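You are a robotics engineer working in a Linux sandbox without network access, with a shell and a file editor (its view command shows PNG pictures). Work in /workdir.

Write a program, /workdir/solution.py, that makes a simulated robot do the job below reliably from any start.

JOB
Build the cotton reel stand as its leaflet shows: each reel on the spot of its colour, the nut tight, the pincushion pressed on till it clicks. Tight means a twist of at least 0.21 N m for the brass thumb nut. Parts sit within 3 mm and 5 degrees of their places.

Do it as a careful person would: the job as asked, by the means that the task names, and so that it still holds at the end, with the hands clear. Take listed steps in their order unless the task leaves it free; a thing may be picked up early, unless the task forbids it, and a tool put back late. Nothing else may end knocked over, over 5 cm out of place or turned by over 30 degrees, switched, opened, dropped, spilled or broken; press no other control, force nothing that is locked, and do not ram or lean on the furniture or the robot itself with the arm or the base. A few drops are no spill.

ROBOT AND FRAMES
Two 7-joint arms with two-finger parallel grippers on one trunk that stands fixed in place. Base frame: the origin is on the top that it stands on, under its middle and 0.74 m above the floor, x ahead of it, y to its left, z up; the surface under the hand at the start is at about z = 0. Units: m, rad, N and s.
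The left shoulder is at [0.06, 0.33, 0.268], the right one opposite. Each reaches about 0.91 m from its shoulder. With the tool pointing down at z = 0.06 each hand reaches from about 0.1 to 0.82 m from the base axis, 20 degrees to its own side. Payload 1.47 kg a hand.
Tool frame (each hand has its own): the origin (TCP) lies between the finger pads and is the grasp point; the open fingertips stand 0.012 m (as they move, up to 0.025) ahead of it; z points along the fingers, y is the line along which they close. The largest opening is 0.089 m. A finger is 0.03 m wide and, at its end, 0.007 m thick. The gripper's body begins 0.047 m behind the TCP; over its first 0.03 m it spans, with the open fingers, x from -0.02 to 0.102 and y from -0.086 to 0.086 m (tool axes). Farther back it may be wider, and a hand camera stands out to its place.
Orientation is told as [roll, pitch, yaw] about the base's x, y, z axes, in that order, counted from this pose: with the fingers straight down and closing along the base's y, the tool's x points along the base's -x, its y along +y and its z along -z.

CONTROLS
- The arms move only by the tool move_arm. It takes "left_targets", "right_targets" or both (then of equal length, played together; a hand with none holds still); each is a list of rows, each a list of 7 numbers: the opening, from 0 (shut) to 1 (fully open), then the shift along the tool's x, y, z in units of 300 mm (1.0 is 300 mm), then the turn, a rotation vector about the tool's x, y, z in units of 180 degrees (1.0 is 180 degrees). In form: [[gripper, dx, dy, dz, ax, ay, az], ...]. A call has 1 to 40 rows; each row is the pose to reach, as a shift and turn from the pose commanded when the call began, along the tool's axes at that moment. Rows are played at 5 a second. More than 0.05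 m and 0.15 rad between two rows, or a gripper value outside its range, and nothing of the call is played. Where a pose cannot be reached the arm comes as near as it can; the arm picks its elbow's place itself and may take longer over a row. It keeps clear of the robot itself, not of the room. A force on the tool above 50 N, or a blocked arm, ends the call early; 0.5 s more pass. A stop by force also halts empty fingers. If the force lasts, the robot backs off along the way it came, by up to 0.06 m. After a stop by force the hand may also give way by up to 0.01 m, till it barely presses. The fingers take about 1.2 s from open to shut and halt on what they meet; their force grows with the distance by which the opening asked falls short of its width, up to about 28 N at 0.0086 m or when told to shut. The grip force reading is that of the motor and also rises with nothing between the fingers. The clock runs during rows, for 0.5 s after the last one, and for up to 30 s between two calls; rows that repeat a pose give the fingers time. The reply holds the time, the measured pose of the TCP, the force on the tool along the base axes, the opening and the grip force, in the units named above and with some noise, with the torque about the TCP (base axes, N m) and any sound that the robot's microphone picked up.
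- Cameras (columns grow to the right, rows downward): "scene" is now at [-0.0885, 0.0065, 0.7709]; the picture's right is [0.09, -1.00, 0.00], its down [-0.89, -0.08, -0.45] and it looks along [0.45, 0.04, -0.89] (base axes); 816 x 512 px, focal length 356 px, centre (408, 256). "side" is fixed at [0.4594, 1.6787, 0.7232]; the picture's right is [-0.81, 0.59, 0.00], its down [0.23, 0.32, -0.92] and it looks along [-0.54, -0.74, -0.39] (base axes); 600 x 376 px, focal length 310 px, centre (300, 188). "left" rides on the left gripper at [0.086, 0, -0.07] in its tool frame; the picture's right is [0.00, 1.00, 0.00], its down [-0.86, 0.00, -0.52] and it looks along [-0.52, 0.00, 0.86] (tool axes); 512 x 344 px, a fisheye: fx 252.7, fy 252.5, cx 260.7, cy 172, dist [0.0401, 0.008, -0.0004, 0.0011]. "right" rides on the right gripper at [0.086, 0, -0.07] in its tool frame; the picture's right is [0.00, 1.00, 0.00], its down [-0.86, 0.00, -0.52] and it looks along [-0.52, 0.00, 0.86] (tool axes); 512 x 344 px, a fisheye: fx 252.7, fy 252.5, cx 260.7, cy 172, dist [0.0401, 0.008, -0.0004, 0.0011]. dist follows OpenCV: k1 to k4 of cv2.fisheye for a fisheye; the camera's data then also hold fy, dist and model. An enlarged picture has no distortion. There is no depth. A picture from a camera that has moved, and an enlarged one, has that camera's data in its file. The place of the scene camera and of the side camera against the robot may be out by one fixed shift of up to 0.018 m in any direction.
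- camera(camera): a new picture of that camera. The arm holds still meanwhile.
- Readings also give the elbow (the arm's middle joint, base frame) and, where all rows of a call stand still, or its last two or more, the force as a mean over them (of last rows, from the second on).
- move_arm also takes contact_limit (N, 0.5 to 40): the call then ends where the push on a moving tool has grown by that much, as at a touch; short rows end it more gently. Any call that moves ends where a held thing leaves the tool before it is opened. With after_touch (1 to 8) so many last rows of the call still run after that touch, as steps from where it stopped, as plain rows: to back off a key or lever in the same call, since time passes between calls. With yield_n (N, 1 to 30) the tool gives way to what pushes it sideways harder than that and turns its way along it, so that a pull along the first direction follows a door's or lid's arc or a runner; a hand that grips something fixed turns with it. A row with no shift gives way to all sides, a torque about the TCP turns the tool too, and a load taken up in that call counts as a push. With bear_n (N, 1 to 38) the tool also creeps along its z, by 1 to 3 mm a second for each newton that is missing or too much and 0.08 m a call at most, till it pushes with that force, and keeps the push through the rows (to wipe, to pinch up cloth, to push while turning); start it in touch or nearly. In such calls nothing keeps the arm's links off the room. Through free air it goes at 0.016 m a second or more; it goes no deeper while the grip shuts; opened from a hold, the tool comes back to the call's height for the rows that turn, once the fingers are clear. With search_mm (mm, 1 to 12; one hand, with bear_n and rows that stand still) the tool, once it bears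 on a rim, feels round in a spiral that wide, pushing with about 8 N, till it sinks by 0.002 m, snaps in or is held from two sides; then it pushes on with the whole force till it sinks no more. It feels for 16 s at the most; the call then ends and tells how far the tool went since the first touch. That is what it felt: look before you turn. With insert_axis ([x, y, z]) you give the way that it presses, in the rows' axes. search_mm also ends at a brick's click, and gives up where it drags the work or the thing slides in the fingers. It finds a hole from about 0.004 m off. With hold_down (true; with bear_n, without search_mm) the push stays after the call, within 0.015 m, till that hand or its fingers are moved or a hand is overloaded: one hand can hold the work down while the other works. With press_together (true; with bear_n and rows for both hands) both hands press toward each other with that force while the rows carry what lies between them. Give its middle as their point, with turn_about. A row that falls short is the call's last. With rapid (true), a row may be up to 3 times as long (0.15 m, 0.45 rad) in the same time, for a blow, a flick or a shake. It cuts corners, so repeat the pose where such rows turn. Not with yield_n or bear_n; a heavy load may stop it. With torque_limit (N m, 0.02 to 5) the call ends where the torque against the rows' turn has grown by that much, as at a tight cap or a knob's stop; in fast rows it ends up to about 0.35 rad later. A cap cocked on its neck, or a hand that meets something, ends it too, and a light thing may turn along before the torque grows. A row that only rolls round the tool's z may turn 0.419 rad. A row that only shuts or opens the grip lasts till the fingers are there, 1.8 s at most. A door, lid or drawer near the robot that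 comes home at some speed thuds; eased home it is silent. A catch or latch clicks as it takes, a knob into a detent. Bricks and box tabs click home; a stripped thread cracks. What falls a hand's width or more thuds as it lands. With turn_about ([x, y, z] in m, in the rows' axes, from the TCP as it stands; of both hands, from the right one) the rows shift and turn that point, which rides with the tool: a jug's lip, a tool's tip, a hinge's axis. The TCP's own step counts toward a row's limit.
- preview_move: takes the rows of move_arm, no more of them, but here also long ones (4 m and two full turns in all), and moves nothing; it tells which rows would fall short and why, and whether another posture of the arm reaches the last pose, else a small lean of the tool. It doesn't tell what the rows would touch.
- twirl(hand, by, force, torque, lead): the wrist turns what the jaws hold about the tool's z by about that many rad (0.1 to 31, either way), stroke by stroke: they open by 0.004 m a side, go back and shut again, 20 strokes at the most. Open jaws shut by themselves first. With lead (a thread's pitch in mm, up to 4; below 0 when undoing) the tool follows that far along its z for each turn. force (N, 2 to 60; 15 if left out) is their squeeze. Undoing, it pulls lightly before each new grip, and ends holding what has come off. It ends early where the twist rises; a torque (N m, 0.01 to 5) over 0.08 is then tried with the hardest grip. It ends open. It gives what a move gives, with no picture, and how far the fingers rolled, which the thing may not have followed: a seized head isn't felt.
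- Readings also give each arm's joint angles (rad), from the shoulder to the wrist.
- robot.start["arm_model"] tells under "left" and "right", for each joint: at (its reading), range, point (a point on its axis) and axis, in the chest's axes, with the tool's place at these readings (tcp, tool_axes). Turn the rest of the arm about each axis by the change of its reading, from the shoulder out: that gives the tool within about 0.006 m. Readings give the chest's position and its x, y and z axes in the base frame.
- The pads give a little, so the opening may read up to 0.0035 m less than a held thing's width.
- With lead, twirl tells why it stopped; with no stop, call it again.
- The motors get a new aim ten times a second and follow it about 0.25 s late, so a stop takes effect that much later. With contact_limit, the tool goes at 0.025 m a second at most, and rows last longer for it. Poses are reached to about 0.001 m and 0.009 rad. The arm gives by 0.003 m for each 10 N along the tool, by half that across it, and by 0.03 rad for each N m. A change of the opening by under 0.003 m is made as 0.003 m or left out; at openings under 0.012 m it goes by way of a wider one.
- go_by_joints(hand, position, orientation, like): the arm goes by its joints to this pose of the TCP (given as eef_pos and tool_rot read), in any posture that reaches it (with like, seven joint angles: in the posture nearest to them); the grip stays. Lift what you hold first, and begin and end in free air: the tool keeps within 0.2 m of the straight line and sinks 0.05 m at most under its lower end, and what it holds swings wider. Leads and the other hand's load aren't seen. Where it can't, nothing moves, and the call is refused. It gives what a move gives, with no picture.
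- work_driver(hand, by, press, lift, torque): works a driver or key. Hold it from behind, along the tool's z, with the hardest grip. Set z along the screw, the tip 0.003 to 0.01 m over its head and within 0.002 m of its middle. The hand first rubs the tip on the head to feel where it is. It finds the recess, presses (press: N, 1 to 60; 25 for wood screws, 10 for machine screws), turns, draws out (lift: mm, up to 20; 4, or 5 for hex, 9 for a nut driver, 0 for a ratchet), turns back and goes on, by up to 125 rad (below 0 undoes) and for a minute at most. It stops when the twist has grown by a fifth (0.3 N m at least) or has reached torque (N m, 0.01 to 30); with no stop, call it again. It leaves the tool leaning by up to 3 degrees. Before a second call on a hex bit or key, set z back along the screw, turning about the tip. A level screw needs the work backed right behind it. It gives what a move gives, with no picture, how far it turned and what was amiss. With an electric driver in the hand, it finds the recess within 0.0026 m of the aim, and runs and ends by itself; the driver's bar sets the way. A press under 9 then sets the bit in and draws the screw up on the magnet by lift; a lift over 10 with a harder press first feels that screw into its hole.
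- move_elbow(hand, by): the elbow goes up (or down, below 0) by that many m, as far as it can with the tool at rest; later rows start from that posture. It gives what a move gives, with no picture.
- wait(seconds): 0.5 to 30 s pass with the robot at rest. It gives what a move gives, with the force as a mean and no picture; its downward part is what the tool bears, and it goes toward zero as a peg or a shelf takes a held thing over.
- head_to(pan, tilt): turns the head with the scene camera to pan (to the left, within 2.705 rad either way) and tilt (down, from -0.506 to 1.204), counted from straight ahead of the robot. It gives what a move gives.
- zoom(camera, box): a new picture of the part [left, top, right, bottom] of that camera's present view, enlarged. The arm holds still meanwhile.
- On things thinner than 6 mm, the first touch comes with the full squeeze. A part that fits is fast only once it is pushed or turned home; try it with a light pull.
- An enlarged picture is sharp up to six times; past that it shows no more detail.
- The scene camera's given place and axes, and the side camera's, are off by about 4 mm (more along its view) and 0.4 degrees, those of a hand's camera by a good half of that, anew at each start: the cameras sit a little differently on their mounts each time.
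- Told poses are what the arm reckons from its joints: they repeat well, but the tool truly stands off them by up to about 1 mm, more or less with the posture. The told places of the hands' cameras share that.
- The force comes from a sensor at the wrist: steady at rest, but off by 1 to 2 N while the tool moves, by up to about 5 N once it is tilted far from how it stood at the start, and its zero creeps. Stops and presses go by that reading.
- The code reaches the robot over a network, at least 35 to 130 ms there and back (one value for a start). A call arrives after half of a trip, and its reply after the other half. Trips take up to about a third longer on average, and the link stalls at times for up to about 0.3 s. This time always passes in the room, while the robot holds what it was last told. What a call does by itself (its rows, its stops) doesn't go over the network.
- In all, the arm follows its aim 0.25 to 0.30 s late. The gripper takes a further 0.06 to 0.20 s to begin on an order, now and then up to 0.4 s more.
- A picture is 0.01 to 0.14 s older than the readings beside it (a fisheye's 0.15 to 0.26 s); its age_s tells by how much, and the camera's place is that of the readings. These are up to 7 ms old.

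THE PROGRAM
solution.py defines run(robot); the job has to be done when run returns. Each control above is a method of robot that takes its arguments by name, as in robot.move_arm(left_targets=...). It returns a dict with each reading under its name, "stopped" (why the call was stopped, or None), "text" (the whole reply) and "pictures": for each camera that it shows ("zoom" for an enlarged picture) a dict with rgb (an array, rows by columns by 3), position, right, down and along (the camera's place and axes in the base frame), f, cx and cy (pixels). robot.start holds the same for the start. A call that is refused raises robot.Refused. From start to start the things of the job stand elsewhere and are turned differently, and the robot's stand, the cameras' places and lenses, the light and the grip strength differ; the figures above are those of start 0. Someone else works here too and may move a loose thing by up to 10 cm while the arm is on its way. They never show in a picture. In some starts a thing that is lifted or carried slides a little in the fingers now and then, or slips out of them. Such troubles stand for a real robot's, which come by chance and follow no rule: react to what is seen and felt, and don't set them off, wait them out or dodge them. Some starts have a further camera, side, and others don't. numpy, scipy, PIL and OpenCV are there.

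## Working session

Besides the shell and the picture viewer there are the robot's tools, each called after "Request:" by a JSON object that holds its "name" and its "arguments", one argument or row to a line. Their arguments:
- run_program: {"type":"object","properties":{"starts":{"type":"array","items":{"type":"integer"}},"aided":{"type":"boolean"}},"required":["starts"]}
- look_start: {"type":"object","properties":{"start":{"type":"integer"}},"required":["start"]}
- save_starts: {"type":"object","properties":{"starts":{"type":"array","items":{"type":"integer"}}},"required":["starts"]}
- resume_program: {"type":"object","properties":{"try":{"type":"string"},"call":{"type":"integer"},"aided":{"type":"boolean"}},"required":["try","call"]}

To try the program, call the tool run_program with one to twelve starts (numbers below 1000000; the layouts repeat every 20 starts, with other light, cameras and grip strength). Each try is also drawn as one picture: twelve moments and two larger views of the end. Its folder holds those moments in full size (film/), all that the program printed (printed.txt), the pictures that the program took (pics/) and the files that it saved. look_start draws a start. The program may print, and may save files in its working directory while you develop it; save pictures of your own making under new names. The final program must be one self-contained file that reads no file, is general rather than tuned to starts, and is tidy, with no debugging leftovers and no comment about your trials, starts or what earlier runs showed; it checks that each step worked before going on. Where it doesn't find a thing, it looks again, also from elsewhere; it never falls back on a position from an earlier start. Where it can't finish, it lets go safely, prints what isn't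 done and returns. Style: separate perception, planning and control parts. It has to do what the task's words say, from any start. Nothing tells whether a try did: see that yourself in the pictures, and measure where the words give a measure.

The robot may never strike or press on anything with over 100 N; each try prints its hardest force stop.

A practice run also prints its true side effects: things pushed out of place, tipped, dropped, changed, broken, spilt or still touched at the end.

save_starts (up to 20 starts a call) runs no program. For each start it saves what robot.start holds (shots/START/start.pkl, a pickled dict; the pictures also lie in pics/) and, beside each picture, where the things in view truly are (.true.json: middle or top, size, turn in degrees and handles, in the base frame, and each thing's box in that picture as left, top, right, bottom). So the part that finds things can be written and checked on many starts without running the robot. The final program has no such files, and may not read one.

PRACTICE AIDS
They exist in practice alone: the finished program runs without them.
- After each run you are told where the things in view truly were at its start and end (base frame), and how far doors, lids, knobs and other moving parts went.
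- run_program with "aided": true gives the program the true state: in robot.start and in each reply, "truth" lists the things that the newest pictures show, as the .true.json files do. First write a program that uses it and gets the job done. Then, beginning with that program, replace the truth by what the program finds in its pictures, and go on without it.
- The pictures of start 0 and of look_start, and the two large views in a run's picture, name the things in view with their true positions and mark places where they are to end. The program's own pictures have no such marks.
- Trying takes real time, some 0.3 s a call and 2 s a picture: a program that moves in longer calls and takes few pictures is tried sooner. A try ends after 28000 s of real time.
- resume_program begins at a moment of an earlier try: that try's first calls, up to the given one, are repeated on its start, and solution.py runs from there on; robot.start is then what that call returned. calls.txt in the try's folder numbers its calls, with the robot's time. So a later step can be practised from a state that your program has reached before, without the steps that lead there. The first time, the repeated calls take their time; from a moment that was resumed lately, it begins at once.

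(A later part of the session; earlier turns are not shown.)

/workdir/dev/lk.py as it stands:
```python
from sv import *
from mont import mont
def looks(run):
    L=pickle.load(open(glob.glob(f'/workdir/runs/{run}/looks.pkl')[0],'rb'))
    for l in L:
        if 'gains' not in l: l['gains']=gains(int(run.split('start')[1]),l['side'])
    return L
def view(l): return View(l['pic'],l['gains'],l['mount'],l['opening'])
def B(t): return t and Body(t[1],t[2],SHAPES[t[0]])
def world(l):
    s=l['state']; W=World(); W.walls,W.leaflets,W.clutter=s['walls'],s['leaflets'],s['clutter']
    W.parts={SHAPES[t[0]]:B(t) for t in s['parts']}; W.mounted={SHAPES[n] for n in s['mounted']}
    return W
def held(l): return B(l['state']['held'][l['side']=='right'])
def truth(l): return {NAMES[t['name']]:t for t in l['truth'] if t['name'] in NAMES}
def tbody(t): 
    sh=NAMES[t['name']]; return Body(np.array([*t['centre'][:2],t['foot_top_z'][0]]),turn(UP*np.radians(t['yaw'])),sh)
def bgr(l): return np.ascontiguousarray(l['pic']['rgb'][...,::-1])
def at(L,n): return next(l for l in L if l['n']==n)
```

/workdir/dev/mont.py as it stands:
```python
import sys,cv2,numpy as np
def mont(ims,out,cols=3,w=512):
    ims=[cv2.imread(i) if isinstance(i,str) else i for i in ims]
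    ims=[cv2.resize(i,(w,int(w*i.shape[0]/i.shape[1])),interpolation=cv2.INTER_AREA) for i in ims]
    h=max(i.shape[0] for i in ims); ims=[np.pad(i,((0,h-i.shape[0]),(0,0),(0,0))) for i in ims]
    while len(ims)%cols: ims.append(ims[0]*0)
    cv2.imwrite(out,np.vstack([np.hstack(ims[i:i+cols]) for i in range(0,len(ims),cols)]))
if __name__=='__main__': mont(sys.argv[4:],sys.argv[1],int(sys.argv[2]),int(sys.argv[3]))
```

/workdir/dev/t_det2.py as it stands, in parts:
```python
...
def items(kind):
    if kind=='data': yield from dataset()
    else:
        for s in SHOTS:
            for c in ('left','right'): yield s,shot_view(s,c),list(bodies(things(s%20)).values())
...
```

```bash
cd /workdir; grep -v "measure\|grasp" runs/020_start11/trace.txt | cut -c1-260 | head -70; grep "MISHAP\|== \|PREVIEW\|\*" runs/020_start0/trace.txt | cut -c1-200 | tail -22
```

```text
[ 33   56.4] calib 4 [1.7, -0.2, -0.9, 0.2, -3.2, 1.0] base [ 0.4032 -0.0493  0.    ] -179.8 miss 0.1
[ 54   86.8] calib 4 [-0.3, 1.9, 1.0, 0.2, -4.1, 0.8] base [ 0.4038 -0.0491  0.    ] -179.9 miss 0.1
[ 71  132.4] == sweep thumb nut
[ 77  143.7] shift [-3.3, 3.9, -7.7] walls (0.7580000000000002, -0.7660000000000002)
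[ 77  143.7] == mount column
[ 96  176.7]     line_up column sup 0.92 n 87 d [-0.0, 0.0, -0.2] rot [-0.3, 0.2, 0.0]
[ 96  176.7]     track base sup 1.0 n 260 d [-0.6, -0.5, 0.0] rot [0.0, 0.0, -0.2]
[103  192.4]     confirm column sup 0.7 n 104 d [-0.1, -1.3, 0.5] rot [0.0, 0.0, 0.0]
[103  192.4]     judge 0.82
[106  200.6] == mount red reel
[122  222.8]     line_up red reel sup 0.74 n 219 d [0.5, 0.2, -0.4] rot [-0.1, -0.1, -0.0]
[122  222.8]     track base sup 0.76 n 321 d [-0.1, 0.3, 0.0] rot [0.0, 0.0, 0.1]
[127  229.3]     confirm red reel sup 0.92 n 280 d [-0.3, -0.4, -0.3] rot [0.0, 0.0, 0.0]
[127  229.3]     judge 0.95
[136  241.4] == mount orange reel
[155  269.4]     line_up orange r sup 0.8 n 235 d [-0.1, 0.0, -0.1] rot [-0.4, 0.0, -0.0]
[155  269.4]     track base sup 0.79 n 574 d [0.5, 0.3, 0.0] rot [0.0, 0.0, -0.2]
[160  276.1]     confirm orange r sup 0.89 n 279 d [0.3, 0.9, -0.0] rot [0.0, 0.0, 0.0]
[160  276.1]     judge 0.96
[166  284.6] == mount yellow reel
[185  309.3]     line_up yellow r sup 0.76 n 238 d [0.1, -0.0, -0.4] rot [-0.3, -0.5, -0.0]
[185  309.3]     track base sup 0.78 n 728 d [0.6, 0.0, 0.0] rot [0.0, 0.0, -0.2]
[190  315.6]     confirm yellow r sup 0.92 n 283 d [-0.1, 1.2, 0.2] rot [0.0, 0.0, 0.0]
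[190  315.6]     judge 0.97
[196  324.1] == mount green reel
[215  351.5]     line_up green re sup 0.87 n 238 d [-1.2, 0.1, 0.2] rot [0.4, -0.7, 0.0]
[215  351.5]     track base sup 0.83 n 883 d [-0.3, -0.2, 0.0] rot [0.0, 0.0, -0.1]
[220  358.1]     confirm green re sup 0.86 n 280 d [-0.7, -0.4, -0.1] rot [0.0, 0.0, 0.0]
[220  358.1]     judge 0.89
[226  367.9] == mount blue reel
[242  387.5]     line_up blue ree sup 0.83 n 231 d [-0.6, 0.0, 0.2] rot [0.4, 0.0, 0.0]
[242  387.5]     track base sup 0.78 n 1165 d [-0.6, -0.5, 0.0] rot [0.0, 0.0, 0.2]
[247  394.2]     confirm blue ree sup 0.85 n 278 d [-0.4, 0.5, -0.5] rot [0.0, 0.0, 0.0]
[247  394.2]     judge 0.85
[250  400.8] == mount purple reel
[266  419.9]     line_up purple r sup 0.87 n 239 d [-0.4, 0.0, -0.0] rot [0.5, 0.0, 0.0]
[266  419.9]     track base sup 0.75 n 1433 d [0.0, 0.3, 0.0] rot [0.0, 0.0, -0.0]
[271  426.5]     confirm purple r sup 0.84 n 282 d [-1.0, 0.6, -0.2] rot [0.0, 0.0, 0.0]
[271  426.5]     judge 0.83
[274  433.1] == mount upper tier
[291  454.1]     line_up upper ti sup 0.97 n 184 d [-0.1, -0.1, 0.2] rot [0.0, -0.0, -0.0]
[291  454.1]     track base sup 0.73 n 1018 d [0.5, 0.2, 0.0] rot [0.0, 0.0, -0.2]
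[296  462.1]     confirm upper ti sup 0.8 n 245 d [-0.4, -0.2, -0.1] rot [0.0, 0.0, 0.1]
[296  462.1]     judge 0.87
[299  468.7] == mount small white reel
[318  497.0]     line_up small wh sup 0.81 n 232 d [-0.3, 0.1, 0.0] rot [-0.2, 0.3, 0.0]
[318  497.0]     track upper ti sup 0.78 n 246 d [-0.3, -0.1, 0.0] rot [0.0, 0.0, -0.0]
[323  502.9]     confirm small wh sup 0.88 n 279 d [-0.7, 0.0, -0.5] rot [0.0, 0.0, 0.0]
[323  502.9]     judge 0.9
[328  511.5] == mount small black reel
[347  538.2]     line_up small bl sup 0.96 n 241 d [-0.8, -0.0, 0.6] rot [-0.0, -0.0, -0.0]
[347  538.2]     track upper ti sup 0.97 n 84 d [-0.0, -0.0, 0.0] rot [0.0, 0.0, -0.4]
[352  544.1]     confirm small bl sup 0.98 n 271 d [-0.9, 0.3, -0.3] rot [0.0, 0.0, 0.0]
[352  544.1]     judge 0.99
[355  551.6] == mount small pink reel
[377  579.4]     line_up small pi sup 0.96 n 234 d [-1.0, 0.0, 0.7] rot [0.1, 0.0, -0.0]
[377  579.4]     track upper ti sup 0.9 n 712 d [0.8, 0.9, 0.0] rot [0.0, 0.0, 0.4]
[382  585.4]     confirm small pi sup 0.95 n 252 d [-0.0, 0.5, -0.7] rot [0.0, 0.0, 0.0]
[382  585.4]     judge 0.98
[388  595.2] == mount thumb nut
[407  619.4]     line_up thumb nu sup 0.9 n 94 d [-5.7, 0.0, 0.7] rot [5.6, 3.2, -0.0]
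[407  619.4]     track upper ti sup 0.95 n 395 d [-0.1, -0.1, 0.0] rot [0.0, 0.0, 0.3]
[409  622.5]   * move_arm {'contact_limit': 10.0} [0.4033, -0.0475, 0.2116] F [2.0, 0.8, 1.2] open 0.0276 right joints allow a turn about the tool's z of: [0.698, -5.411] | stopped in row 3 (right hand): the force on the tool changed by as much as was asked; t
[411  626.9]   * move_arm {'contact_limit': 10.0} [0.4026, -0.0474, 0.2011] F [2.4, 0.0, 0.5] open 0.0276 right joints allow a turn about the tool's z of: [0.698, -5.411] | stopped in row 1 (right hand): the force on the tool changed by as much as was asked; t
[416  641.7]     confirm thumb nu sup 0.99 n 113 d [0.7, -0.7, 0.6] rot [0.0, 0.0, 0.0]
[416  641.7]     judge 0.99
[426  656.6]     track upper ti sup 0.86 n 970 d [0.2, -1.5, 0.0] rot [0.0, 0.0, -0.6]
[429  699.4]   * twirl {'hand': 'right', 'by': 9.0, 'torque': 0.32, 'lead': 1.25} [0.4037, -0.0502, 0.1808] F [0.7, 0.0, -0.8] open 0.0421 fingers rolled: 9.006 | strokes: 4
[430  738.9]   * twirl {'hand': 'right', 'by': 9.0, 'torque': 0.32, 'lead': 1.25} [0.4038, -0.0508, 0.1784] F [0.6, -0.3, -0.9] open 0.0421 fingers rolled: 9.006 | strokes: 4
[431  779.9]   * twirl {'hand': 'right', 'by': 9.0, 'torque': 0.32, 'lead': 1.25} [0.4045, -0.0511, 0.177] F [0.5, -0.1, -0.5] open 0.0421 fingers rolled: 9.006 | strokes: 5
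[247  429.1] == aside blue reel
[247  429.1] !! MISHAP neither arm can take the blue reel
[247  429.1] == mount blue reel
[247  429.1] == search blue reel
[265  458.5] == aside blue reel
[265  458.5] !! MISHAP neither arm can take the blue reel
[265  458.5] == mount blue reel
[265  458.5] == search blue reel
[283  486.5] == aside blue reel
[283  486.5] !! MISHAP neither arm can take the blue reel
[283  486.5] == mount blue reel
[283  486.5] == search blue reel
[301  514.9] == aside blue reel
[301  514.9] !! MISHAP neither arm can take the blue reel
[301  514.9] == mount blue reel
[301  514.9] == search blue reel
[319  543.0] == aside blue reel
[319  543.0] !! MISHAP neither arm can take the blue reel
[319  543.0] == mount blue reel
[319  543.0] == search blue reel
[337  570.7] == aside blue reel
[337  570.7] !! MISHAP neither arm can take the blue reel
```

View /workdir/runs/020_start11/film.png

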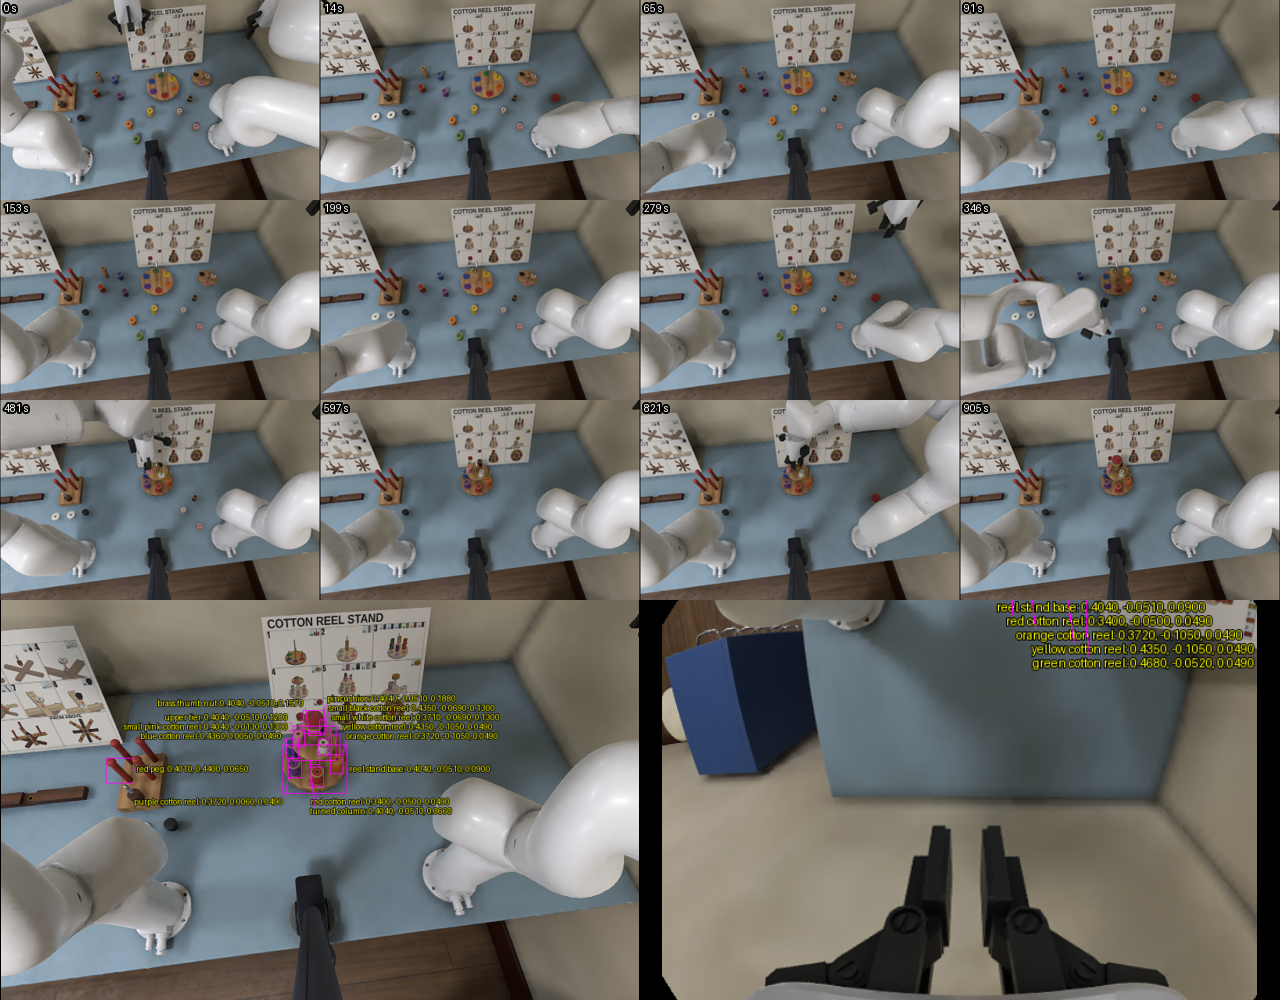

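```bash
cd /workdir && grep -n "blue" runs/020_start0/trace.txt | head -8 | cut -c1-200; grep "\*" runs/020_start0/trace.txt | cut -c1-400; grep "\*" runs/016_start6/trace.txt | grep -i "left the tool" | cut -c1-400; ls runs/020_start0 runs/020_start0/film; tail -30 runs/020_start11/trace.txt | cut -c1-330; cd dev; python3 - <<'EOF'
from lk import *
for r in ('020_start0','016_start6'):
    L=looks(r); print(r,[(l['n'],l['tag']) for l in L[-8:]])
    for l in L[-3:]:
        for t in l['truth']:
            if 'blue' in t['name'] or 'cush' in t['name']: print(l['n'],{k:v for k,v in t.items() if k!='boxes'})
EOF
```

```text
46:[211  375.0] == mount blue reel
48:[219  386.3]     measure blue ree sup 0.81 n 249 d [1.9, -0.3, 0.0] rot [0.0, 0.0, 0.0]
49:[221  388.0]     measure blue ree sup 0.96 n 228 d [0.1, -0.2, 0.0] rot [0.0, 0.0, 0.0]
52:[229  400.6] == mount blue reel
53:[229  400.6] == search blue reel
54:[247  429.1] == aside blue reel
55:[247  429.1] !! MISHAP neither arm can take the blue reel
56:[247  429.1] == mount blue reel
[ 87  157.9]   * move_arm {'contact_limit': 10.0} [0.3287, 0.0095, 0.2263] F [0.0, 0.0, 0.1] open 0.024 left joints allow a turn about the tool's z of: [5.585, -0.698] | stopped in row 5 (left hand): the force on the tool changed by as much as was asked; the commanded pose now lies on the row's line, as far along as the tool got
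[ 88  170.6]   * move_arm {'bear_n': 8, 'search_mm': 3, 'insert_axis': [0.0008878129169128803, -0.0023227029928975193, 0.9999969084147368]} [0.3284, 0.0098, 0.1464] F [-2.6, 2.8, 0.5] open 0.024 left joints allow a turn about the tool's z of: [5.411, -0.524]
[224  392.6]   * move_arm {} [0.3481, 0.127, 0.1898] F [0.2, -0.1, -0.2] open 0.0 left joints allow a turn about the tool's z of: [3.316, -3.491] | heard: thud | stopped in row 10 (left hand): the held thing left the tool; the commanded pose is now the measured one
[ 80  150.7]   * move_arm {} [0.3371, 0.0191, 0.2975] F [0.1, 0.6, -0.2] open 0.0 left joints allow a turn about the tool's z of: [4.887, -1.222] | heard: thud | stopped in row 9 (left hand): the held thing left the tool; the commanded pose is now the measured one
[346  697.4]   * move_arm {} [0.3538, -0.1244, 0.2196] F [0.1, 0.1, 0.2] open 0.0 right joints allow a turn about the tool's z of: [2.269, -5.585] | heard: thud | stopped in row 14 (right hand): the held thing left the tool; the commanded pose is now the measured one
[684 1462.3]   * move_arm {} [0.328, -0.401, 0.4859] F [0.5, -0.3, 0.3] open 0.008 right joints allow a turn about the tool's z of: [5.76, -3.142] | heard: thud | stopped in row 14 (right hand): the held thing left the tool; the commanded pose is now the measured one
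runs/020_start0:
calls.txt
film
film.png
looks.pkl
pics
printed.txt
solution.py
trace.txt

runs/020_start0/film:
00_0s.png
01_42s.png
02_69s.png
03_116s.png
04_181s.png
05_259s.png
06_328s.png
07_410s.png
08_468s.png
09_524s.png
10_552s.png
11_571s.png
[394  603.4] grasp right tilt -0.6 yaw 15 [ 0.1475 -0.4717  0.    ]
[398  607.6]     measure thumb nu sup 0.88 n 101 d [0.6, 0.3, 0.4] rot [0.0, 0.0, 0.0]
[400  609.2]     measure thumb nu sup 0.87 n 89 d [0.5, 0.4, 0.3] rot [0.0, 0.0, 0.0]
[407  619.4]     line_up thumb nu sup 0.9 n 94 d [-5.7, 0.0, 0.7] rot [5.6, 3.2, -0.0]
[407  619.4]     track upper ti sup 0.95 n 395 d [-0.1, -0.1, 0.0] rot [0.0, 0.0, 0.3]
[409  622.5]   * move_arm {'contact_limit': 10.0} [0.4033, -0.0475, 0.2116] F [2.0, 0.8, 1.2] open 0.0276 right joints allow a turn about the tool's z of: [0.698, -5.411] | stopped in row 3 (right hand): the force on the tool changed by as much as was asked; the commanded pose now lies on the row's line, as far along as the tool
[410  625.8]   * move_arm {'bear_n': 8, 'search_mm': 3, 'insert_axis': [-0.6528875193508855, -0.0027283086510848428, 0.7574499609926397]} [0.4024, -0.0474, 0.2016] F [2.0, 0.2, 1.7] open 0.0276 right joints allow a turn about the tool's z of: [0.698, -5.411] | the right tool went since the first touch: [-0.0003, 0.0006, -0.0098]
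[411  626.9]   * move_arm {'contact_limit': 10.0} [0.4026, -0.0474, 0.2011] F [2.4, 0.0, 0.5] open 0.0276 right joints allow a turn about the tool's z of: [0.698, -5.411] | stopped in row 1 (right hand): the force on the tool changed by as much as was asked; the commanded pose now lies on the row's line, as far along as the tool
[412  638.0]   * move_arm {'bear_n': 8, 'search_mm': 3, 'insert_axis': [-0.6480338295356071, -0.003808041891922853, 0.7616020316374983]} [0.4026, -0.049, 0.1948] F [2.4, -0.4, 0.9] open 0.0276 right joints allow a turn about the tool's z of: [0.698, -5.411] | the right tool went since the first touch: [0.0002, -0.0018, -0.0062] 
[416  641.7]     confirm thumb nu sup 0.99 n 113 d [0.7, -0.7, 0.6] rot [0.0, 0.0, 0.0]
[416  641.7]     judge 0.99
[426  656.6]     track upper ti sup 0.86 n 970 d [0.2, -1.5, 0.0] rot [0.0, 0.0, -0.6]
[429  699.4]   * twirl {'hand': 'right', 'by': 9.0, 'torque': 0.32, 'lead': 1.25} [0.4037, -0.0502, 0.1808] F [0.7, 0.0, -0.8] open 0.0421 fingers rolled: 9.006 | strokes: 4
[430  738.9]   * twirl {'hand': 'right', 'by': 9.0, 'torque': 0.32, 'lead': 1.25} [0.4038, -0.0508, 0.1784] F [0.6, -0.3, -0.9] open 0.0421 fingers rolled: 9.006 | strokes: 4
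[431  779.9]   * twirl {'hand': 'right', 'by': 9.0, 'torque': 0.32, 'lead': 1.25} [0.4045, -0.0511, 0.177] F [0.5, -0.1, -0.5] open 0.0421 fingers rolled: 9.006 | strokes: 5
[432  821.2]   * twirl {'hand': 'right', 'by': 9.0, 'torque': 0.32, 'lead': 1.25} [0.4044, -0.0511, 0.1755] F [0.5, 0.0, -0.6] open 0.0421 fingers rolled: 9.006 | strokes: 5
[433  838.4]   * twirl {'hand': 'right', 'by': 9.0, 'torque': 0.32, 'lead': 1.25} [0.4043, -0.0512, 0.1747] F [0.3, -0.2, -0.8] open 0.0421 fingers rolled: 2.094 | strokes: 3 | stopped: the twist at the wrist rose to the torque asked for
[435  839.8]     confirm thumb nu sup 0.7 n 101 d [0.0, 0.4, 0.2] rot [0.0, 0.0, 0.0]
[435  839.8]     judge 0.72
[438  846.2] == mount pincushion
[444  856.9] grasp right tilt -0.3 yaw -105 [ 0.25   -0.4402 -0.    ]
[448  861.1]     measure pincushi sup 0.9 n 67 d [-0.2, -0.2, -0.1] rot [0.0, 0.0, 0.0]
[450  862.7]     measure pincushi sup 0.9 n 52 d [-0.5, -0.3, -0.2] rot [0.0, 0.0, 0.0]
[457  872.2]     line_up pincushi sup 0.96 n 51 d [0.5, 0.1, -0.5] rot [0.4, -0.1, 0.0]
[457  872.2]     track upper ti sup 0.89 n 580 d [-0.2, 0.6, 0.0] rot [0.0, 0.0, -0.3]
[462  877.7]     confirm pincushi sup 0.97 n 58 d [-0.1, 0.2, 1.3] rot [0.0, 0.0, 0.0]
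[462  877.7]     judge 0.98
[472  892.3]     track upper ti sup 0.94 n 790 d [0.5, -0.6, 0.0] rot [0.0, 0.0, 0.2]
[475  897.5]   * move_arm {'contact_limit': 22.0} [0.405, -0.0498, 0.2319] F [0.4, 0.1, 0.1] open 0.0125 right joints allow a turn about the tool's z of: [4.014, -2.094] | heard: snap | stopped in row 10 (right hand): the force on the tool changed by as much as was asked; the commanded pose now lies on the row's line, as far alo
[479  905.1] end cpu 106
020_start0 [(194, 'grasp'), (197, 'measure_between_fingers'), (199, 'measure_between_fingers'), (203, 'line_up'), (208, 'inspect'), (216, 'grasp'), (219, 'measure_between_fingers'), (221, 'measure_between_fingers')]
216 {'name': 'blue cotton reel', 'centre': [0.399, 0.34, 0.023], 'size': [0.032, 0.032, 0.045], 'yaw': 106.0, 'tilt': 0, 'foot_top_z': [0.0, 0.045]}
216 {'name': 'pincushion', 'centre': [0.372, -0.303, 0.019], 'size': [0.048, 0.048, 0.038], 'yaw': 131.0, 'tilt': 0, 'foot_top_z': [0.0, 0.038]}
219 {'name': 'blue cotton reel', 'centre': [0.399, 0.34, 0.023], 'size': [0.032, 0.032, 0.045], 'yaw': 106.0, 'tilt': 0, 'foot_top_z': [0.0, 0.045]}
219 {'name': 'pincushion', 'centre': [0.372, -0.303, 0.019], 'size': [0.048, 0.048, 0.038], 'yaw': 131.0, 'tilt': 0, 'foot_top_z': [0.0, 0.038]}
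221 {'name': 'blue cotton reel', 'centre': [0.399, 0.34, 0.023], 'size': [0.032, 0.032, 0.045], 'yaw': 106.0, 'tilt': 0, 'foot_top_z': [0.0, 0.045]}
221 {'name': 'pincushion', 'centre': [0.372, -0.303, 0.019], 'size': [0.048, 0.048, 0.038], 'yaw': 131.0, 'tilt': 0, 'foot_top_z': [0.0, 0.038]}
016_start6 [(837, 'sweep'), (843, 'sweep'), (849, 'sweep'), (852, 'sweep'), (855, 'sweep'), (858, 'sweep'), (879, 'sweep'), (882, 'sweep')]
858 {'name': 'blue cotton reel', 'centre': [0.27, -0.428, 0.049], 'size': [0.032, 0.032, 0.045], 'yaw': 15.0, 'tilt': 0, 'foot_top_z': [0.026, 0.071]}
858 {'name': 'pincushion', 'centre': [0.319, -0.415, 0.023], 'size': [0.048, 0.048, 0.038], 'yaw': -24.0, 'tilt': 106, 'foot_top_z': [-0.013, 0.059]}
879 {'name': 'blue cotton reel', 'centre': [0.27, -0.428, 0.049], 'size': [0.032, 0.032, 0.045], 'yaw': 15.0, 'tilt': 0, 'foot_top_z': [0.026, 0.071]}
879 {'name': 'pincushion', 'centre': [0.319, -0.415, 0.023], 'size': [0.048, 0.048, 0.038], 'yaw': -24.0, 'tilt': 106, 'foot_top_z': [-0.013, 0.059]}
882 {'name': 'blue cotton reel', 'centre': [0.27, -0.428, 0.049], 'size': [0.032, 0.032, 0.045], 'yaw': 15.0, 'tilt': 0, 'foot_top_z': [0.026, 0.071]}
882 {'name': 'pincushion', 'centre': [0.319, -0.415, 0.023], 'size': [0.048, 0.048, 0.038], 'yaw': -24.0, 'tilt': 106, 'foot_top_z': [-0.013, 0.059]}
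```

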